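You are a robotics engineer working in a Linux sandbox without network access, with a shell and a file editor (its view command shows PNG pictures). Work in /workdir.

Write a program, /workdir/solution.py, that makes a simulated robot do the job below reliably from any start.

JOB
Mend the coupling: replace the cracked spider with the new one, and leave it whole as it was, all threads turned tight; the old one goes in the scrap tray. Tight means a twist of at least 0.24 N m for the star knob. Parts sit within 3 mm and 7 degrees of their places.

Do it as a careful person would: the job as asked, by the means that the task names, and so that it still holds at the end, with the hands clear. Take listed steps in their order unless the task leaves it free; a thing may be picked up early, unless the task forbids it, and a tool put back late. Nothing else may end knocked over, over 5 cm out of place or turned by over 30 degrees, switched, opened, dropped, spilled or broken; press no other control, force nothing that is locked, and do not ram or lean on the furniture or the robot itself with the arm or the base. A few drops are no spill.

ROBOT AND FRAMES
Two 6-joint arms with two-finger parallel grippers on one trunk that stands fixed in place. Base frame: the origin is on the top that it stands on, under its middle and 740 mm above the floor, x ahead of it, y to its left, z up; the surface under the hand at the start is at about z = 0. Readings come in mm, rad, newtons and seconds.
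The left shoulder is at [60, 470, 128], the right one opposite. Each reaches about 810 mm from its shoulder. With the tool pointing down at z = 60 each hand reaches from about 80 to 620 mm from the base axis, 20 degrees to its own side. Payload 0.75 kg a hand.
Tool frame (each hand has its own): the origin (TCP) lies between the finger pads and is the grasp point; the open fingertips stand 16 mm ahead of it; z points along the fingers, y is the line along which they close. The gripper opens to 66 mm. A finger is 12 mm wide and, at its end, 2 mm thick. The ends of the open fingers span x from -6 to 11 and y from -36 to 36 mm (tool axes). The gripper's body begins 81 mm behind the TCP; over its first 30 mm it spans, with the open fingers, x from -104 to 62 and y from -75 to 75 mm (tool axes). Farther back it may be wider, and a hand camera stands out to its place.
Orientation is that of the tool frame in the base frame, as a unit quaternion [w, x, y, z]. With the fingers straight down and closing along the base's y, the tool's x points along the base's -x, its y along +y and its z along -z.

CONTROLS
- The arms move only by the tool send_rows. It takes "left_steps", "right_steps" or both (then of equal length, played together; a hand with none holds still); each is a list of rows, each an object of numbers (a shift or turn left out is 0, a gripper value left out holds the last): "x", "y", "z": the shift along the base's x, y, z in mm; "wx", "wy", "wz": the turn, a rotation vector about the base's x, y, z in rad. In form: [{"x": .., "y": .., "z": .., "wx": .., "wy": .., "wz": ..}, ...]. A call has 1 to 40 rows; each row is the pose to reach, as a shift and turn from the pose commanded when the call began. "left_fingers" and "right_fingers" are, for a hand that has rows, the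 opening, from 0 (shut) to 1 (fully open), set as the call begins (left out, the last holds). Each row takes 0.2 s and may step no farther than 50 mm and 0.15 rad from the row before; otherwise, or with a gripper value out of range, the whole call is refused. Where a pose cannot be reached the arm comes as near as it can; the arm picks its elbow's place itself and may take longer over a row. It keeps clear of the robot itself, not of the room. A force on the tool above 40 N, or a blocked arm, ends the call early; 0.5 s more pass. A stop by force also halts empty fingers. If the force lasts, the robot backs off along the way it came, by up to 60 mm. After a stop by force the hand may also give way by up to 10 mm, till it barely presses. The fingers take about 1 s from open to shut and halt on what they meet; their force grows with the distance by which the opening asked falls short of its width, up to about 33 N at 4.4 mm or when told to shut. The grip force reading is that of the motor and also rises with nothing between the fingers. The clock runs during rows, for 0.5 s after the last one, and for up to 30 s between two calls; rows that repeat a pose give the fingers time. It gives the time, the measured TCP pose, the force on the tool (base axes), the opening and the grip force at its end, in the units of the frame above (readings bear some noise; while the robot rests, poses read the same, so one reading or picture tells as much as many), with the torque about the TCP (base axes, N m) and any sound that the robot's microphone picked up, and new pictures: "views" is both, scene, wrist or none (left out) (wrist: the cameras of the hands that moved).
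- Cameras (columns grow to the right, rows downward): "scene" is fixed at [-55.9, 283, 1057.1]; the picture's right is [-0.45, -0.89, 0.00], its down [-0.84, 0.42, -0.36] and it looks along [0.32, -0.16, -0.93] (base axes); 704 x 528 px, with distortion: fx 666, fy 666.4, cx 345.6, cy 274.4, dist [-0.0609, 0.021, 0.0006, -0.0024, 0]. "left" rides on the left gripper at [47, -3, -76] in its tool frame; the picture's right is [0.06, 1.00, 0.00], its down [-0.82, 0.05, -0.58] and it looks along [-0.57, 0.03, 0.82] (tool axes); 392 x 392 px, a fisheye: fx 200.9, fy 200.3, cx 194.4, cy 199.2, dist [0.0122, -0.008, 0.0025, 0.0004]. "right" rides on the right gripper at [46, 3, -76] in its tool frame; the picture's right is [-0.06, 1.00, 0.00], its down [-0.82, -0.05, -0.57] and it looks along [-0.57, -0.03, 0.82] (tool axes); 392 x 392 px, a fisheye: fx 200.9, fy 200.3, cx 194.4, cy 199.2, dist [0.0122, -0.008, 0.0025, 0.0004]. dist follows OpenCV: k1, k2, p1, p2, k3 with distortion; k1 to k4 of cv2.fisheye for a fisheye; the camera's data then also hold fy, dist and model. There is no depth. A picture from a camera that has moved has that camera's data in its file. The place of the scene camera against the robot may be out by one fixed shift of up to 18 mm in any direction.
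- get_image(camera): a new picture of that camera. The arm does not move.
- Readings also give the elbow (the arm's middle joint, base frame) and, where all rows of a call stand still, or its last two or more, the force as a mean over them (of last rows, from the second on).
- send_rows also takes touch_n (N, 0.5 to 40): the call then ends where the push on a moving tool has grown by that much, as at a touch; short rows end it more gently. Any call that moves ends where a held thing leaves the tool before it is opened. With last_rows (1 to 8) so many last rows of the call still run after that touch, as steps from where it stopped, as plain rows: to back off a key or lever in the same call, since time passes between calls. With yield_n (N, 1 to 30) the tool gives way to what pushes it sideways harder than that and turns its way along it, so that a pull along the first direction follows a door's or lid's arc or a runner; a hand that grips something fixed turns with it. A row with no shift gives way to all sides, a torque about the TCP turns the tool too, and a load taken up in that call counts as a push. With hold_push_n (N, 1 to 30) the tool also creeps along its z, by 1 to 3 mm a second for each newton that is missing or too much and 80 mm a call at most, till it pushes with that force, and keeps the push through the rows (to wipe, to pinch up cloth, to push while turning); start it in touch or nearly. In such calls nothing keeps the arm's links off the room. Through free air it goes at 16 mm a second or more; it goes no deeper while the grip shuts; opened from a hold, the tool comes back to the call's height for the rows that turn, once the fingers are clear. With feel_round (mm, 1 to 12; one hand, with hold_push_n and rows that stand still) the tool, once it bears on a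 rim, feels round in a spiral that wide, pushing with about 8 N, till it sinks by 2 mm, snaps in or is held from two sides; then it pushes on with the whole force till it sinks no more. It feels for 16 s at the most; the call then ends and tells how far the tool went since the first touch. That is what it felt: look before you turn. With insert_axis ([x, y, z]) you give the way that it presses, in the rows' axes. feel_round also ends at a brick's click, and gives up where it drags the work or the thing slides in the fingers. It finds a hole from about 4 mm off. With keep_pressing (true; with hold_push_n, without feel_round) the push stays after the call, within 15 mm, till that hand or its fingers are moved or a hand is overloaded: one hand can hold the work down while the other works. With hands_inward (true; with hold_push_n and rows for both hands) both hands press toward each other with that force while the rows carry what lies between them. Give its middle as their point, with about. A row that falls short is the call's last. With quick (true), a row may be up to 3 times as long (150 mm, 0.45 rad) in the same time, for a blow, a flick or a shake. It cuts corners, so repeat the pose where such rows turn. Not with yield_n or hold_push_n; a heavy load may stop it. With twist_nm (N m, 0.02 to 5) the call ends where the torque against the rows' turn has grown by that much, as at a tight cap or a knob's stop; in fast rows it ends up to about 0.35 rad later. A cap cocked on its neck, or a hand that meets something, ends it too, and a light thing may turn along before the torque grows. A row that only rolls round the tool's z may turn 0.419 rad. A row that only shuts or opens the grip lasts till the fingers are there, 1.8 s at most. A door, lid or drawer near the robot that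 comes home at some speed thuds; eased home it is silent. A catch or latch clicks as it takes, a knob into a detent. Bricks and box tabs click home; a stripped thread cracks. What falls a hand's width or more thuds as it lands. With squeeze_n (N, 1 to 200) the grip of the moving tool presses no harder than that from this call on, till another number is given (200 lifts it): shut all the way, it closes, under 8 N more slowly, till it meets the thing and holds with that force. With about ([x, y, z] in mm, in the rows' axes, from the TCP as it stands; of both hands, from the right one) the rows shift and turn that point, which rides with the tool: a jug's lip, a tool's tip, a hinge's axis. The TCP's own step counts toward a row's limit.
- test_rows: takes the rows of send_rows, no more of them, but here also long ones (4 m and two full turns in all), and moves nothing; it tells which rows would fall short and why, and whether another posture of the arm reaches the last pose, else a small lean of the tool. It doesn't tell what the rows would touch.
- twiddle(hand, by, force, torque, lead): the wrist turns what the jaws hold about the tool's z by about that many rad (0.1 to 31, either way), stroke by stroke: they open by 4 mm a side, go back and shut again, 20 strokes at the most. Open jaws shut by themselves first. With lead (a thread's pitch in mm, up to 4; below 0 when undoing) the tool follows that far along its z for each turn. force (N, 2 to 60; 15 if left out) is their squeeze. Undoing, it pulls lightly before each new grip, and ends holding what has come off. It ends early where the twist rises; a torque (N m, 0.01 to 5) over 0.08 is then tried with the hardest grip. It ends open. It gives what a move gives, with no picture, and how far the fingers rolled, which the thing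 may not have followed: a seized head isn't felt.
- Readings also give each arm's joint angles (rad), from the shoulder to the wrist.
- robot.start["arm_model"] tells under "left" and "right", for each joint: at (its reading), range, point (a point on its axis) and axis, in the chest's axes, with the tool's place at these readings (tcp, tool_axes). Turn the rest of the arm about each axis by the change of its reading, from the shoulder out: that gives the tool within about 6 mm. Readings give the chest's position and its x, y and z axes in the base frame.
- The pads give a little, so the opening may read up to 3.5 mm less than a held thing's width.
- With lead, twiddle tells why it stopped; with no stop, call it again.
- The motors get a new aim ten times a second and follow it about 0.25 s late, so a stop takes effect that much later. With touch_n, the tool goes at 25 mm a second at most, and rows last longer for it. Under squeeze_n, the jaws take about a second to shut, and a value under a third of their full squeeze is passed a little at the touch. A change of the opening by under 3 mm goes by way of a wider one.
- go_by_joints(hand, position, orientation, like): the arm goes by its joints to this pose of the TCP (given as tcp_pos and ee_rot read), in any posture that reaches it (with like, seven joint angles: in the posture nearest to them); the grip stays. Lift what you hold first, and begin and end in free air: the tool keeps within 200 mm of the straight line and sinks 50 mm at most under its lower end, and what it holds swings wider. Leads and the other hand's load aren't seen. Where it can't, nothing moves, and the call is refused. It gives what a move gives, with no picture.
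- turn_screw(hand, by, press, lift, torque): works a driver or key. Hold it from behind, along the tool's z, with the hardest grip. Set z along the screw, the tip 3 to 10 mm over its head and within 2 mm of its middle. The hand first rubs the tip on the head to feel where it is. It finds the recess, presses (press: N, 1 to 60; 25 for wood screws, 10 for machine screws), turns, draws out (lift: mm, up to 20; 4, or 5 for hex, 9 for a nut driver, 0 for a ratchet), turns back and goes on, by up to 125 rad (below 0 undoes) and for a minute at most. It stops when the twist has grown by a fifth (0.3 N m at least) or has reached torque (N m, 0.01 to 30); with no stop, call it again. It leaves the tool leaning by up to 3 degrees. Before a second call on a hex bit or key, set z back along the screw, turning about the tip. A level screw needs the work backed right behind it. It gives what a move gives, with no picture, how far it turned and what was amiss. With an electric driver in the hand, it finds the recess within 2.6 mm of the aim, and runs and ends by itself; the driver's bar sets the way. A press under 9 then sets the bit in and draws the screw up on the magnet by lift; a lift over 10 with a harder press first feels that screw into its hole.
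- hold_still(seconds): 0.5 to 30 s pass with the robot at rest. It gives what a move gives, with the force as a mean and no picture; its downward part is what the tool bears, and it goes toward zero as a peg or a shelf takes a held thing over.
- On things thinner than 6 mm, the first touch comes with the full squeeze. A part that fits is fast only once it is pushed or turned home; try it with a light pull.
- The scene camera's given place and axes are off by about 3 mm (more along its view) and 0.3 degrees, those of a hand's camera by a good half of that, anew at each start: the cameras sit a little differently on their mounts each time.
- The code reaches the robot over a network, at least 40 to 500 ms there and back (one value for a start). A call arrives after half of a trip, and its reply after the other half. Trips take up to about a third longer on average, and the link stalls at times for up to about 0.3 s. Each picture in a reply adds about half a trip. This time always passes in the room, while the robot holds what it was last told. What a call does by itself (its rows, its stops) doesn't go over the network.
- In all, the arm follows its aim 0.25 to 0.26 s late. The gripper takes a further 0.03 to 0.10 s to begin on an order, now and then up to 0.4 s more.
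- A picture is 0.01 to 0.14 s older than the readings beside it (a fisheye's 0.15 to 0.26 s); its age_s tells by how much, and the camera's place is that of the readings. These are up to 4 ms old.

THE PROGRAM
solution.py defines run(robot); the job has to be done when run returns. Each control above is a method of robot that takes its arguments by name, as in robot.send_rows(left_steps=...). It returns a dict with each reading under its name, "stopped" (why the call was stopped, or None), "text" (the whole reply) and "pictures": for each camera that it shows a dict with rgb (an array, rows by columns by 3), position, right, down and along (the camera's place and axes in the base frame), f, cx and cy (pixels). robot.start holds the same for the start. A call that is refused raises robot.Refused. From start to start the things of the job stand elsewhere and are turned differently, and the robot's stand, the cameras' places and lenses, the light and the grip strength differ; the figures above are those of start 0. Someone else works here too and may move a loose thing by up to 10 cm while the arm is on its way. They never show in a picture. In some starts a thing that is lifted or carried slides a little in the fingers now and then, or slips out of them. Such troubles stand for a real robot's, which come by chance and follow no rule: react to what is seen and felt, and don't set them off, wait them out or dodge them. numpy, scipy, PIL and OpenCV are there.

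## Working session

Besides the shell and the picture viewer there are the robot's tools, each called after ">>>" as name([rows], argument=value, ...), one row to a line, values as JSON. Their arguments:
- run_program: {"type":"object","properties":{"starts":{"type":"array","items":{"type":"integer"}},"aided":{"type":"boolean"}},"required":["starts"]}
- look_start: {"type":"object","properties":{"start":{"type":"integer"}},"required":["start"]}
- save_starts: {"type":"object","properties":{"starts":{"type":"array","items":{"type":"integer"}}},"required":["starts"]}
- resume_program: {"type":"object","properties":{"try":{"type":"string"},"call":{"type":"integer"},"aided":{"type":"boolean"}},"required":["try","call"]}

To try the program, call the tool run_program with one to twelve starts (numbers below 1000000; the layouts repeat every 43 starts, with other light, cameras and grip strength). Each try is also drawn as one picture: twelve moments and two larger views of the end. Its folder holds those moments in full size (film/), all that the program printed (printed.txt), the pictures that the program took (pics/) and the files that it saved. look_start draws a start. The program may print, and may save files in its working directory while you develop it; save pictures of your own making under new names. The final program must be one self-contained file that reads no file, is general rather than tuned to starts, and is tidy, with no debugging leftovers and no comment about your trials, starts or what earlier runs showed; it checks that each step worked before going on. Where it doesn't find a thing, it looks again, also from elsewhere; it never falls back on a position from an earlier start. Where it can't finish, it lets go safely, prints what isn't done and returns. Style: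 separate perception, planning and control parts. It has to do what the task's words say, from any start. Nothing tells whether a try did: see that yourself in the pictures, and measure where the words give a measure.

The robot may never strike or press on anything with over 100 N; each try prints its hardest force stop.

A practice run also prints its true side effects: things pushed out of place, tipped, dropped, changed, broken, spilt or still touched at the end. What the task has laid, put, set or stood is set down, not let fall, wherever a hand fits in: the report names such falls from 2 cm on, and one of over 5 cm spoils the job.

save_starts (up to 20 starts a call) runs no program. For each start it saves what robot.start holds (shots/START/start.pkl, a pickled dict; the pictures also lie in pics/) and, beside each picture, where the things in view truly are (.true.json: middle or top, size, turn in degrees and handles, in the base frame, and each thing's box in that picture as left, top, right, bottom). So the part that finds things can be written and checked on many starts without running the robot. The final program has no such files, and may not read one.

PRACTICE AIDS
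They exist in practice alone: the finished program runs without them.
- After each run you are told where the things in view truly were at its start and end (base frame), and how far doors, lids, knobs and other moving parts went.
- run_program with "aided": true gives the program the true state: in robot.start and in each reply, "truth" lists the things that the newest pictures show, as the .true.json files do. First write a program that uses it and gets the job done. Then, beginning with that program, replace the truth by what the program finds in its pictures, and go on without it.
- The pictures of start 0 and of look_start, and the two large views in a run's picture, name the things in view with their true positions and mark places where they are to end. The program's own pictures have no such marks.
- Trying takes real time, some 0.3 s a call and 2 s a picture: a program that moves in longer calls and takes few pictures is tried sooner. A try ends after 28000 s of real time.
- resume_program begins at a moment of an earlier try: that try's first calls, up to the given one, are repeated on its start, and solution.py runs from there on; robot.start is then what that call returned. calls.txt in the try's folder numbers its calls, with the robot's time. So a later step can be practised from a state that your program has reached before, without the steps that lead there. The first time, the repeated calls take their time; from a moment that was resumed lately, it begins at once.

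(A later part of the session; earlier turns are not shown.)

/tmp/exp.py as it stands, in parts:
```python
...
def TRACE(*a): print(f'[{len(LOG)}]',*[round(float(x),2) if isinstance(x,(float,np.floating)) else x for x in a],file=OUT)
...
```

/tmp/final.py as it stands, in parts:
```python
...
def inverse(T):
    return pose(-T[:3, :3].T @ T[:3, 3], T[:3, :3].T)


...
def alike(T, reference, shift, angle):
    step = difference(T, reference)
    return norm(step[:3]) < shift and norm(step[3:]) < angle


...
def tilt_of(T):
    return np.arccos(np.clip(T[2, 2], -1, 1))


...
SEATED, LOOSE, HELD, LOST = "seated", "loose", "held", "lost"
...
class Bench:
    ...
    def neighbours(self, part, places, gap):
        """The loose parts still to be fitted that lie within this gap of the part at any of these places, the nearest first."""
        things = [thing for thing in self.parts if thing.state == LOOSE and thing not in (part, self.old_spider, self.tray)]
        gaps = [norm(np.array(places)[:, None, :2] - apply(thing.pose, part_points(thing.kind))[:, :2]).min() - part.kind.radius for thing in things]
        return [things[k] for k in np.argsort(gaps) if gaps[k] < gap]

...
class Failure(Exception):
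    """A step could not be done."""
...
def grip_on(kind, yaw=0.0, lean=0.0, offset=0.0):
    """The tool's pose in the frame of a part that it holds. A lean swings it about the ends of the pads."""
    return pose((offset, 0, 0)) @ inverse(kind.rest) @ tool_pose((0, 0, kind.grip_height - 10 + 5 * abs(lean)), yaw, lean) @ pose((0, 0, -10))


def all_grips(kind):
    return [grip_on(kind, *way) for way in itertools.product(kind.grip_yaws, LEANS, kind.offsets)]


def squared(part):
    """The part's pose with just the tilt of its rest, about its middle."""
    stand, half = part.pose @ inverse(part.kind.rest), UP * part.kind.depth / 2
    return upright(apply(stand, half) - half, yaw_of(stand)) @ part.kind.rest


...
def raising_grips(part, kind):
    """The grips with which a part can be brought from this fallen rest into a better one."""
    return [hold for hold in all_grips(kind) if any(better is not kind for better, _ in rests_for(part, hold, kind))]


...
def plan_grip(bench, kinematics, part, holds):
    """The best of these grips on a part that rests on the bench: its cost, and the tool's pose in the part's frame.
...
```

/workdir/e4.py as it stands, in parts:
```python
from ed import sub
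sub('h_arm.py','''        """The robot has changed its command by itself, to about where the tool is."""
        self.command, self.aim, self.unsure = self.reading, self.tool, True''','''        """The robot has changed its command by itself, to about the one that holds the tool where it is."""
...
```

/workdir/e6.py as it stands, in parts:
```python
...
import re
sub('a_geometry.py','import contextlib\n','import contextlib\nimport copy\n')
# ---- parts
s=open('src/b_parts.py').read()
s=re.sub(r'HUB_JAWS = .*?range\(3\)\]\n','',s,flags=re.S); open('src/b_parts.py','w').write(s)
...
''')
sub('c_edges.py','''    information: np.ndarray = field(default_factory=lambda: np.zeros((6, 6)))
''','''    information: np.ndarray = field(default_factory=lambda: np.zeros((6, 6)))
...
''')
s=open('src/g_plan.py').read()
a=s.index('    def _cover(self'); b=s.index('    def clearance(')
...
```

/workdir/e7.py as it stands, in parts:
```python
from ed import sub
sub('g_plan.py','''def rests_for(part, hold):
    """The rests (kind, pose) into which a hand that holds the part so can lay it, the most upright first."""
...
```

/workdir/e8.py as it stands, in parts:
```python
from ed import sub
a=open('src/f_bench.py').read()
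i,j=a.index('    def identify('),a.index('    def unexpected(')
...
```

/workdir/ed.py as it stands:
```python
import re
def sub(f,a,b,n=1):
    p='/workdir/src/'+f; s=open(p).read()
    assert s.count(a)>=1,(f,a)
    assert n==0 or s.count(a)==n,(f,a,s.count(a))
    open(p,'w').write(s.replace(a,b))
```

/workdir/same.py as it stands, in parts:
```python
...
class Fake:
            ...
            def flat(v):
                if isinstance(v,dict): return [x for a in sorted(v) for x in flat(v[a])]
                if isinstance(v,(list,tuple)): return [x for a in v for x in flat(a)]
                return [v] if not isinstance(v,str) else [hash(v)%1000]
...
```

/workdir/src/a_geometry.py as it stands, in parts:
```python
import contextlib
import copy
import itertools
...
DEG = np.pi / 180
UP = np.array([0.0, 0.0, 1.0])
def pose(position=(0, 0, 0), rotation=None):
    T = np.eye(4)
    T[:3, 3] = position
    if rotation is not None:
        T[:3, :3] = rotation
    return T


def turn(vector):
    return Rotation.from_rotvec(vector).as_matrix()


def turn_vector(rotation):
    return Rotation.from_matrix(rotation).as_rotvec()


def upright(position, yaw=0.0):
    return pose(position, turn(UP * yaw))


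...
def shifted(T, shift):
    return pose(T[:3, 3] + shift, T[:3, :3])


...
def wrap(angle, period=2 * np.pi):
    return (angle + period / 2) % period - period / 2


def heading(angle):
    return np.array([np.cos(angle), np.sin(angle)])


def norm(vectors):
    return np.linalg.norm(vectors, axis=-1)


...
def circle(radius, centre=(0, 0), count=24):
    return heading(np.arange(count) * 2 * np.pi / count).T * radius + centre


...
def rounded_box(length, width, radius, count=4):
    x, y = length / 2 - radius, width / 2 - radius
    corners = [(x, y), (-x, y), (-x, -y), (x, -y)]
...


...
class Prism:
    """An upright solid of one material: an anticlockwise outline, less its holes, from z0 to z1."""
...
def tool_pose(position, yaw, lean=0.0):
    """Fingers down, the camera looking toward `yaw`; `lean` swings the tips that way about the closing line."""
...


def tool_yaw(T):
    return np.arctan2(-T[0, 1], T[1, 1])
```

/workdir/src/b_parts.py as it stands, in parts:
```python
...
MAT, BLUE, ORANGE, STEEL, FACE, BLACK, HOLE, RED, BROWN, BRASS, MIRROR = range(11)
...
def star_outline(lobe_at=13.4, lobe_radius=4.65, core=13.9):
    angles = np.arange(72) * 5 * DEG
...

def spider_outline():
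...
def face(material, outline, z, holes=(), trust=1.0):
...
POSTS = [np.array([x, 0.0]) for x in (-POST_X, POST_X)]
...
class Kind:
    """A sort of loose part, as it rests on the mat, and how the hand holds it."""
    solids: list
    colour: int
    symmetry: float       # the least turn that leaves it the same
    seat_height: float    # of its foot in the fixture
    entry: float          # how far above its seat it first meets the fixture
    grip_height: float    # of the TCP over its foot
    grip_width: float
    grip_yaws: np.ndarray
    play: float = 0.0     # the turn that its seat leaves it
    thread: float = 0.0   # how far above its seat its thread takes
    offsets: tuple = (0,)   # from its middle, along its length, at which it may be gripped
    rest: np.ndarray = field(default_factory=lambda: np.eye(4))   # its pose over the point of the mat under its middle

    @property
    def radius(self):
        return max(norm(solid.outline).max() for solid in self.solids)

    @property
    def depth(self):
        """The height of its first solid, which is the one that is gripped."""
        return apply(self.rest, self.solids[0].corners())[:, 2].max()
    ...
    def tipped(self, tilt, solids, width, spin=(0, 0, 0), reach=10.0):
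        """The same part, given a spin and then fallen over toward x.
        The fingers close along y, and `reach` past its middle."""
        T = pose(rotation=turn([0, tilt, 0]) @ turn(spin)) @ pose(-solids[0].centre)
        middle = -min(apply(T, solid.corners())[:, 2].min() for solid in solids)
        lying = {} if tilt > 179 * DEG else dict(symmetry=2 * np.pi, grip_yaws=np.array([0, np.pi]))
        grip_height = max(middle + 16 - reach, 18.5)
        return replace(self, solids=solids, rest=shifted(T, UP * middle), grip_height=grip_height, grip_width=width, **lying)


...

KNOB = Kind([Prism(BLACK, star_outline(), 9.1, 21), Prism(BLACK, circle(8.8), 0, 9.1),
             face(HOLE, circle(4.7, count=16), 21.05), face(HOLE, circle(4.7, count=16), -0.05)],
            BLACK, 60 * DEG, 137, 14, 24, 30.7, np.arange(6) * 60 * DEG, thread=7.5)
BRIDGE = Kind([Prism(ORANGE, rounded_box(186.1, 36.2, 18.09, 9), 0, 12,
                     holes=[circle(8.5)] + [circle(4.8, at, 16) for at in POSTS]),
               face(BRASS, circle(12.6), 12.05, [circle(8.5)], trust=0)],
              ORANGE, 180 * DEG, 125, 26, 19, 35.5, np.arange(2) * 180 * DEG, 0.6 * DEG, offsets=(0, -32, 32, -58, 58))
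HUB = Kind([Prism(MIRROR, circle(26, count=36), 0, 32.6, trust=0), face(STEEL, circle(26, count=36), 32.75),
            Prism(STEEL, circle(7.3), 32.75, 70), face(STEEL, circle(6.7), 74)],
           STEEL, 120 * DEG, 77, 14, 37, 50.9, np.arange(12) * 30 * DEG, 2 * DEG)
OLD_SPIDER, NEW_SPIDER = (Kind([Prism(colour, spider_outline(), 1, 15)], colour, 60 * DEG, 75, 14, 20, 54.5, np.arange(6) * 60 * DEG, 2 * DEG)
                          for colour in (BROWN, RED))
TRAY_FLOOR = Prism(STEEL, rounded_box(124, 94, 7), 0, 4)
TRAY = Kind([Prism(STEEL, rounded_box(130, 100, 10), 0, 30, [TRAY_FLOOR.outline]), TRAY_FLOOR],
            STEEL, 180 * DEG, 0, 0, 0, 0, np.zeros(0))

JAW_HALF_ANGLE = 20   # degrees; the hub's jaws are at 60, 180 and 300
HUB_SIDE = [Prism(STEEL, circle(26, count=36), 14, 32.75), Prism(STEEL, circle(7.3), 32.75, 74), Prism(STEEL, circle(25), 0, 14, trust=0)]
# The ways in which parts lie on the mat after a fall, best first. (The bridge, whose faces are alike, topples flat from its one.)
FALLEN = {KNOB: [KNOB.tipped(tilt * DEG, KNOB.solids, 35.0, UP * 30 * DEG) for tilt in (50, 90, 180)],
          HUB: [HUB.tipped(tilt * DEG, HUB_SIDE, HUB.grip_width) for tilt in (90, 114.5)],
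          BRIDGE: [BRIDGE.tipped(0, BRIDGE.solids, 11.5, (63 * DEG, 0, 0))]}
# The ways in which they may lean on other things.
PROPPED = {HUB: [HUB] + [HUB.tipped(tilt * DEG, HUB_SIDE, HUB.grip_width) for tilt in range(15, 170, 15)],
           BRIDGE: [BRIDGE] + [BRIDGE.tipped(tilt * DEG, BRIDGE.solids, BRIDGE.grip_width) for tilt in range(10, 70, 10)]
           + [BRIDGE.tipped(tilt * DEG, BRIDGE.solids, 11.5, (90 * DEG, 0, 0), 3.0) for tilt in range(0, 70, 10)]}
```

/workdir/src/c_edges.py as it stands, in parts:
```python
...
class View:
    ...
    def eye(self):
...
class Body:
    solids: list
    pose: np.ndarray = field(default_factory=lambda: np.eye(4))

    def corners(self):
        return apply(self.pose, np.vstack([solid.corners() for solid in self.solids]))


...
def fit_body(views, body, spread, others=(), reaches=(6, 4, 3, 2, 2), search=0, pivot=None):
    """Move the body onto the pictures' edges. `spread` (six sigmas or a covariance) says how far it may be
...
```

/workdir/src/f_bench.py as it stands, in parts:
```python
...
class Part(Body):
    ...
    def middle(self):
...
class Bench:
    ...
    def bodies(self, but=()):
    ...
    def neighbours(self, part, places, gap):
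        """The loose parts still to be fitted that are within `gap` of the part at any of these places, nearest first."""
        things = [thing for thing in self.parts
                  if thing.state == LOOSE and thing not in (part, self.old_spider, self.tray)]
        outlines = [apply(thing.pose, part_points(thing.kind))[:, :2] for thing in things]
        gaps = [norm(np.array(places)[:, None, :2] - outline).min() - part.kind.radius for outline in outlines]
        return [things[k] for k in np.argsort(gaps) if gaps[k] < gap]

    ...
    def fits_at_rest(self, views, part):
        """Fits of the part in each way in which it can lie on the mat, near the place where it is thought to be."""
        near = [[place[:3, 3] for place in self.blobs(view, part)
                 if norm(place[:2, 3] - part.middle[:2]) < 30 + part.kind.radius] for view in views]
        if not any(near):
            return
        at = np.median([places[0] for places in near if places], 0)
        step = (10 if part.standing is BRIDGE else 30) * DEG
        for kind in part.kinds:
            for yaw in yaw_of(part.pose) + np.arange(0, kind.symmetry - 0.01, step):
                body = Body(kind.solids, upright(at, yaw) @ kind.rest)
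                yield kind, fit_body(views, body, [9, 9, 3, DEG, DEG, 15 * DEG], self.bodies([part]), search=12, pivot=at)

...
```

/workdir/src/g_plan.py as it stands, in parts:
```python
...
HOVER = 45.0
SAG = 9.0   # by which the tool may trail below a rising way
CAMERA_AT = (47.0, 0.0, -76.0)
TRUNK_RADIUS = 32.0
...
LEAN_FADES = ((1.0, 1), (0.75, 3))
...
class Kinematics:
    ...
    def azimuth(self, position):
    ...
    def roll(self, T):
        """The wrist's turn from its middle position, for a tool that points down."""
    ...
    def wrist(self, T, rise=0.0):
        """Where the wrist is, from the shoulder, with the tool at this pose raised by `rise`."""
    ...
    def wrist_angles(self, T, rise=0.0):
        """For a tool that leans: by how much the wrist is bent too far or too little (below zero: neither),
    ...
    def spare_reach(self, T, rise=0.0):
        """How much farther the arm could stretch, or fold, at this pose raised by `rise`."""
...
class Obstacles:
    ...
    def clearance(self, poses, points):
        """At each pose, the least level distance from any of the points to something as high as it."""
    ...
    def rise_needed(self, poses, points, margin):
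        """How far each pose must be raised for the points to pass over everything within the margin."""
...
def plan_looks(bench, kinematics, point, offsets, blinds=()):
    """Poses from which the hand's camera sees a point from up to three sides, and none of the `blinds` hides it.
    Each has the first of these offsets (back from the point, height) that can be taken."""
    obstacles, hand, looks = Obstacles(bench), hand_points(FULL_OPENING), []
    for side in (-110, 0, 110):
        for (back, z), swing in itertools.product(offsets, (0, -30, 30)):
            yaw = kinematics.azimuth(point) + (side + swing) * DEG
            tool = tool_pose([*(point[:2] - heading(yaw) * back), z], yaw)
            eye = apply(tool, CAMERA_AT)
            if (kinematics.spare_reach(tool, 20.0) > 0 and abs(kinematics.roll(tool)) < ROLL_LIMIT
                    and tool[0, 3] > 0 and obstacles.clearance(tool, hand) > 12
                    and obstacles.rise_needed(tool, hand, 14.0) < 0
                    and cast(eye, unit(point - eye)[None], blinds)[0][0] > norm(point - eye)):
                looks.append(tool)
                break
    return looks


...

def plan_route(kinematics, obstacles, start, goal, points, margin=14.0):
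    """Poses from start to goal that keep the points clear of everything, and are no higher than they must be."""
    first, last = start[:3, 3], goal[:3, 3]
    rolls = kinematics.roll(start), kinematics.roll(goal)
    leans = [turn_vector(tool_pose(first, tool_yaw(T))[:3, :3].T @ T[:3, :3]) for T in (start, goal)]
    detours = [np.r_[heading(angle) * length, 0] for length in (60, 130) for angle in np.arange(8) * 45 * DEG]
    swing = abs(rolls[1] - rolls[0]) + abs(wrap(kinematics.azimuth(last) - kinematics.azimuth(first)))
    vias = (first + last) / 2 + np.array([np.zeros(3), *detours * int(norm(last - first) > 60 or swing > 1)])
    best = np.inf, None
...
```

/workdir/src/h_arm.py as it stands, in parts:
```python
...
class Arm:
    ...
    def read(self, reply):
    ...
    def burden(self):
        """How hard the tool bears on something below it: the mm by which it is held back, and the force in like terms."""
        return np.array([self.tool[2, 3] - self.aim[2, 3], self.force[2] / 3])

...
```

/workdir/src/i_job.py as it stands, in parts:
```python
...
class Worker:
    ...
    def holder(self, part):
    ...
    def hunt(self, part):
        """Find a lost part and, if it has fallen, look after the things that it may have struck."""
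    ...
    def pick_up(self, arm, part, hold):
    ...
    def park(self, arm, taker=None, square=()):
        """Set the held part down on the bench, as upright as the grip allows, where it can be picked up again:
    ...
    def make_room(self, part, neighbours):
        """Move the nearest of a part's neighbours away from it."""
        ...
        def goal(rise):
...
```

```bash
cd /workdir && python3 - <<'EOF'
from ed import sub
p='src/b_parts.py'; t=open(p).read(); t=t[:t.index('KNOB = Kind(')]+'''KNOB = Kind([Prism(BLACK, star_outline(), 9.1, 21), Prism(BLACK, circle(8.8), 0, 9.1),
             face(HOLE, circle(4.7, count=16), 21.05), face(HOLE, circle(4.7, count=16), -0.05)],
            BLACK, symmetry=60 * DEG, seat_height=137, entry=14, thread=7.5,
            grip_height=24, grip_width=30.7, grip_yaws=np.arange(6) * 60 * DEG)
BRIDGE = Kind([Prism(ORANGE, rounded_box(186.1, 36.2, 18.09, 9), 0, 12,
                     holes=[circle(8.5)] + [circle(4.8, at, 16) for at in POSTS]),
               face(BRASS, circle(12.6), 12.05, [circle(8.5)], trust=0)],
              ORANGE, symmetry=180 * DEG, seat_height=125, entry=26, play=0.6 * DEG,
              grip_height=19, grip_width=35.5, grip_yaws=np.arange(2) * 180 * DEG, offsets=(0, -32, 32, -58, 58))
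HUB = Kind([Prism(MIRROR, circle(26, count=36), 0, 32.6, trust=0), face(STEEL, circle(26, count=36), 32.75),
            Prism(STEEL, circle(7.3), 32.75, 70), face(STEEL, circle(6.7), 74)],
           STEEL, symmetry=120 * DEG, seat_height=77, entry=14, play=2 * DEG,
           grip_height=37, grip_width=50.9, grip_yaws=np.arange(12) * 30 * DEG)
OLD_SPIDER, NEW_SPIDER = (Kind([Prism(colour, spider_outline(), 1, 15)],
                               colour, symmetry=60 * DEG, seat_height=75, entry=14, play=2 * DEG,
                               grip_height=20, grip_width=54.5, grip_yaws=np.arange(6) * 60 * DEG)
                          for colour in (BROWN, RED))
TRAY_FLOOR = Prism(STEEL, rounded_box(124, 94, 7), 0, 4)
TRAY = Kind([Prism(STEEL, rounded_box(130, 100, 10), 0, 30, [TRAY_FLOOR.outline]), TRAY_FLOOR],
            STEEL, symmetry=180 * DEG)

JAW_HALF_ANGLE = 20   # degrees; the hub's jaws are at 60, 180 and 300
HUB_SIDE = [Prism(STEEL, circle(26, count=36), 14, 32.75), Prism(STEEL, circle(7.3), 32.75, 74),
            Prism(STEEL, circle(25), 0, 14, trust=0)]

# The ways in which parts can lie on the mat, best first. The bridge's faces are alike, so it need only topple flat.
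FALLEN = {KNOB: [KNOB.tipped(tilt * DEG, KNOB.solids, 35.0, UP * 30 * DEG) for tilt in (50, 90, 180)],
          HUB: [HUB.tipped(tilt * DEG, HUB_SIDE, HUB.grip_width) for tilt in (90, 114.5)],
          BRIDGE: [BRIDGE.tipped(0, BRIDGE.solids, 11.5, (63 * DEG, 0, 0))]}
# The ways in which they can lean on other things.
PROPPED = {HUB: [HUB, *(HUB.tipped(tilt * DEG, HUB_SIDE, HUB.grip_width) for tilt in range(15, 170, 15))],
           BRIDGE: [BRIDGE,
                    *(BRIDGE.tipped(tilt * DEG, BRIDGE.solids, BRIDGE.grip_width) for tilt in range(10, 70, 10)),
                    *(BRIDGE.tipped(tilt * DEG, BRIDGE.solids, 11.5, (90 * DEG, 0, 0), 3.0) for tilt in range(0, 70, 10))]}
'''; open(p,'w').write(t)
sub('b_parts.py','''    symmetry: float       # the least turn that leaves it the same
    seat_height: float    # of its foot in the fixture
    entry: float          # how far above its seat it first meets the fixture
    grip_height: float    # of the TCP over its foot
    grip_width: float
    grip_yaws: np.ndarray
    play: float = 0.0     # the turn that its seat leaves it
    thread: float = 0.0   # how far above its seat its thread takes
    offsets: tuple = (0,)   # from its middle, along its length, at which it may be gripped
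    rest: np.ndarray = field(default_factory=lambda: np.eye(4))   # its pose over the point of the mat under its middle
''','''    symmetry: float            # the least turn that leaves it the same
    seat_height: float = 0.0   # of its foot in the fixture
    entry: float = 0.0         # how far above its seat it first meets the fixture
    play: float = 0.0          # the turn that its seat leaves it
    thread: float = 0.0        # how far above its seat its thread takes
    grip_height: float = 0.0   # of the TCP over its foot
    grip_width: float = 0.0
    grip_yaws: np.ndarray = ()
    offsets: tuple = (0,)      # from its middle, along its length, at which it may be gripped
    rest: np.ndarray = field(default_factory=pose)   # its pose over the point of the mat under its middle
''')
sub('c_edges.py',"pose: np.ndarray = field(default_factory=lambda: np.eye(4))","pose: np.ndarray = field(default_factory=partial(np.eye, 4))")
sub('b_parts.py',"""        grip_height = max(middle + 16 - reach, 18.5)
        return replace(self, solids=solids, rest=shifted(T, UP * middle), grip_height=grip_height, grip_width=width, **lying)""","""        return replace(self, solids=solids, rest=shifted(T, UP * middle),
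                       grip_height=max(middle + 16 - reach, 18.5), grip_width=width, **lying)""")
sub('f_bench.py','"""The loose parts still to be fitted that are within `gap` of the part at any of these places, nearest first."""','"""The loose parts yet to be fitted that are within `gap` of the part at one of these places, nearest first."""')
sub('f_bench.py',"""                body = Body(kind.solids, upright(at, yaw) @ kind.rest)
                yield kind, fit_body(views, body, [9, 9, 3, DEG, DEG, 15 * DEG], self.bodies([part]), search=12, pivot=at)""","""                body, spread = Body(kind.solids, upright(at, yaw) @ kind.rest), [9, 9, 3, DEG, DEG, 15 * DEG]
                yield kind, fit_body(views, body, spread, self.bodies([part]), search=12, pivot=at)""")
sub('h_arm.py','"""How hard the tool bears on something below it: the mm by which it is held back, and the force in like terms."""','"""How hard the tool bears on something: the mm by which it is held up, and the force in like terms."""')

p='src/g_plan.py'; t=open(p).read(); t=t[:t.index('def plan_route(')]+'''def way_through(kinematics, start, via, goal, swing, kept, haste):
    """Poses along two straight legs, with the wrist turning evenly and the tool's lean fading toward the middle."""
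    first, last = start[:3, 3], goal[:3, 3]
    length = norm(via - first) + norm(last - via)
    shares = np.linspace(0, 1, 2 + int(max(length / 20, swing / 0.12, 5 * haste - 5)))
    places = np.array([np.interp(shares, (0, 0.5, 1), column) for column in zip(first, via, last)]).T
    yaws = kinematics.azimuth(places) + np.interp(shares, (0, 1), (kinematics.roll(start), kinematics.roll(goal)))
    tilts = turn(np.clip(kept - haste * np.c_[shares, 1 - shares], 0, 1) @ [lean_of(start), lean_of(goal)])
    return length, np.array([tool_pose(*step) @ pose(rotation=tilt) for *step, tilt in zip(places, yaws, tilts)])


def raise_way(kinematics, obstacles, poses, points):
    """Raise the poses into one arch over all obstacles, as far as the arm reaches. Returns by how much it falls short."""
    heights, wrists = poses[:, 2, 3].copy(), kinematics.wrist(poses)
    needed = ndimage.maximum_filter1d(heights + np.maximum(obstacles.rise_needed(poses, points, MARGIN) + SAG, 0), 2)
    needed = np.minimum(np.maximum.accumulate(needed), np.maximum.accumulate(needed[::-1])[::-1])
    headroom = np.sqrt(np.maximum((kinematics.span - 3) ** 2 - norm(wrists[:, :2]) ** 2, 0)) - wrists[:, 2]
    poses[:, 2, 3] = np.minimum(needed, heights + np.maximum(headroom, 0))
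    return (np.maximum(needed - poses[:, 2, 3], 0).mean() + np.maximum(-kinematics.spare_reach(poses), 0).max()
            + 100 * max(kinematics.wrist_angles(poses)[0].max(), 0)
            + np.maximum(4 - obstacles.clearance(poses, points), 0).max())


def plan_route(kinematics, obstacles, start, goal, points):
    """Poses from start to goal that keep the points clear of everything, and are no higher than they must be."""
    first, last = start[:3, 3], goal[:3, 3]
    swing = abs(kinematics.roll(goal) - kinematics.roll(start))
    swing += abs(wrap(kinematics.azimuth(last) - kinematics.azimuth(first)))
    detours = [np.zeros(3)]
    if norm(last - first) > 60 or swing > 1:
        detours += [np.r_[heading(angle) * length, 0] for length in (60, 130) for angle in np.arange(8) * 45 * DEG]
    fades = LEAN_FADES if max(norm(lean_of(start)), norm(lean_of(goal))) > 0.2 else LEAN_FADES[:1]
    ways = []
    for detour, (kept, haste) in itertools.product(detours, fades):
        length, poses = way_through(kinematics, start, (first + last) / 2 + detour, goal, swing, kept, haste)
        short = raise_way(kinematics, obstacles, poses, points)
        ways.append((length + 1.5 * poses[:, 2, 3].max() + 200 * short + 10 * haste, poses))
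    TRACE('route', first, last, len(min(ways, key=itemgetter(0))[1]), min(ways, key=itemgetter(0))[1][:, 2, 3].max(), raise_way(kinematics, obstacles, min(ways, key=itemgetter(0))[1].copy(), points))
    return [*min(ways, key=itemgetter(0))[1], goal]
'''; open(p,'w').write(t)
sub('g_plan.py',"SAG = 9.0   # by which the tool may trail below a rising way\n","MARGIN = 14.0   # that a way keeps round things\nSAG = 9.0       # by which the tool may trail below a rising way\n")
sub('g_plan.py',"obstacles.rise_needed(tool, hand, 14.0)","obstacles.rise_needed(tool, hand, MARGIN)")
sub('a_geometry.py',"""def tool_yaw(T):
    return np.arctan2(-T[0, 1], T[1, 1])
""","""def tool_yaw(T):
    return np.arctan2(-T[0, 1], T[1, 1])


def lean_of(T):
    \"\"\"The turn, in its own axes, by which a tool is off pointing down.\"\"\"
    return turn_vector(tool_pose((0, 0, 0), tool_yaw(T))[:3, :3].T @ T[:3, :3])
""")
sub('a_geometry.py',"import contextlib\n",'''"""Mends the jaw coupling: takes off the star knobs, the bridge and the upper hub, puts the cracked spider in the
scrap tray, fits the new one, puts everything back and turns the knobs tight.

Perception fits models of the parts to the pictures. The fixture's pose defines the frame of all work, and each
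sight of it corrects the arms' own readings. Planning chooses grips, free places and ways between them.
Control carries out the steps, checks each one by eye or by feel, and tries again where it has gone wrong.
"""

import contextlib
''')
EOF
sed -n '/    def fetch/,/    def make_room/p' src/i_job.py
```

```text
    def fetch(self, arm, part, yaws, make_room=True):
        """Get a loose part into this hand, squarely and at one of these yaws. If it has fallen over, or lies too far
        off or too near to something for that, either hand first moves it, or its neighbour, to lie better."""
        square = [grip_on(part.standing, yaw) for yaw in yaws]
        for rounds in range(1, 11):
            if part.state == LOST:
                self.hunt(part)
            if part.state != HELD:
                if part.kind.fallen:
                    ways = [(hand, raising_grips(part, part.kind), 0.0) for hand in self.arms]
                else:
                    ways = [(arm, square, 0.0)]
                ways += [(hand, all_grips(part.kind), rounds * (4.5 if part.kind.fallen else 2.5)) for hand in self.arms]
                plans = [(*plan_grip(self.bench, hand.kinematics, part, holds), hand, extra) for hand, holds, extra in ways]
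                TRACE('fetch', part.name, [round(float(m[0]), 2) for m in plans])
                cost, hold, hand, _ = min(plans, key=lambda plan: plan[0] + plan[3])
                if not np.isfinite(cost):
                    self.make_room(part, self.bench.neighbours(part, [part.middle], 25) if make_room else [])
                    continue
                TRACE('hold', hand.side, tool_yaw(squared(part) @ hold) / DEG, 180 - tilt_of(squared(part) @ hold) / DEG, hold[:3, 3])
                part.reached_at.append(squared(part) @ hold)
                self.pick_up(hand, part, hold)
            upright_in_hand = arm.part is part and not part.kind.fallen
            if upright_in_hand and any(alike(inverse(arm.grip), hold, 20, 10 * DEG) for hold in square):
                return
            self.park(self.holder(part), arm, square)
        raise Failure(f"the {part.name} could not be brought within reach")

    def make_room(self, part, neighbours):
```

```bash
cd /workdir && python3 - <<'EOF'
from ed import sub
p='src/i_job.py'; t=open(p).read(); a=t.index("    def fetch(self"); b=t.index("    def make_room")
t=t[:a]+'''    def choose_grip(self, arm, part, square, rounds):
        """The hand and the grip with which to pick up a loose part, or None. A grip that only serves to move it
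        is liked less with each round than one that raises it or, for this arm, than one of the `square` grips."""
        if part.kind.fallen:
            ways = [(hand, raising_grips(part, part.kind), 0.0) for hand in self.arms]
        else:
            ways = [(arm, square, 0.0)]
        ways += [(hand, all_grips(part.kind), rounds * (4.5 if part.kind.fallen else 2.5)) for hand in self.arms]
        plans = []
        for hand, holds, extra in ways:
            cost, hold = plan_grip(self.bench, hand.kinematics, part, holds)
            plans.append((cost + extra, hand, hold))
        TRACE('fetch', part.name, [round(float(m[0]), 2) for m in plans])
        cost, *choice = min(plans, key=itemgetter(0))
        return choice if np.isfinite(cost) else None

    def fetch(self, arm, part, yaws, make_room=True):
        """Get a loose part into this hand, squarely and at one of these yaws. If it has fallen over, or lies too far
        off or too near to something for that, either hand first moves it, or its neighbour, to lie better."""
        square = [grip_on(part.standing, yaw) for yaw in yaws]
        for rounds in range(1, 11):
            if part.state == LOST:
                self.hunt(part)
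            if part.state != HELD:
                choice = self.choose_grip(arm, part, square, rounds)
                if choice is None:
                    self.make_room(part, self.bench.neighbours(part, [part.middle], 25) if make_room else [])
                    continue
                hand, hold = choice
                TRACE('hold', hand.side, tool_yaw(squared(part) @ hold) / DEG, 180 - tilt_of(squared(part) @ hold) / DEG, hold[:3, 3])
                part.reached_at.append(squared(part) @ hold)
                self.pick_up(hand, part, hold)
            upright_in_hand = arm.part is part and not part.kind.fallen
            if upright_in_hand and any(alike(inverse(arm.grip), hold, 20, 10 * DEG) for hold in square):
                return
            self.park(self.holder(part), arm, square)
        raise Failure(f"the {part.name} could not be brought within reach")

'''+t[b:]; open(p,'w').write(t)
sub('b_parts.py',"""           BRIDGE: [BRIDGE,
                    *(BRIDGE.tipped(tilt * DEG, BRIDGE.solids, BRIDGE.grip_width) for tilt in range(10, 70, 10)),
                    *(BRIDGE.tipped(tilt * DEG, BRIDGE.solids, 11.5, (90 * DEG, 0, 0), 3.0) for tilt in range(0, 70, 10))]}""","""           BRIDGE: [BRIDGE, *(BRIDGE.tipped(tilt, BRIDGE.solids, BRIDGE.grip_width) for tilt in SLOPES[1:]),
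                    *(BRIDGE.tipped(tilt, BRIDGE.solids, 11.5, (90 * DEG, 0, 0), 3.0) for tilt in SLOPES)]}""")
sub('b_parts.py',"# The ways in which they can lean on other things.\n","# The ways in which they can lean on other things.\nSLOPES = np.arange(0, 70, 10) * DEG\n")
EOF
python3 mkfinal.py /tmp/final.py | grep -v "shadows.*{'\(x\|y\|at\|solid\|tilt\)'" ; export OMP_NUM_THREADS=1 OPENBLAS_NUM_THREADS=1; time python3 same.py /tmp/final.py 024_start92 024_start100 024_start90 024_start98 024_start87 024_start95 | grep -v mended
```

```text
undefined []
unused []
unread attributes set()
2199 lines; over 120: 1 over 130: 0 max 122
024_start92 same, 583 calls
024_start100 same, 740 calls
024_start90 same, 552 calls
024_start98 same, 585 calls
024_start87 same, 622 calls
024_start95 same, 577 calls
real	1m27.081s
user	2m36.434s
sys	0m1.898s
```

```bash
cd /workdir && grep -n -E '^.{121,}$' /tmp/final.py; python3 mkfinal.py | tail -1 && cp solution.py bak/final025.py && cp -r src bak/src_ctx9b
```

```text
1349:    """Raise the poses into one arch over all obstacles, as far as the arm reaches. Returns by how much it falls short."""
2199 lines; over 120: 1 over 130: 0 max 122
```

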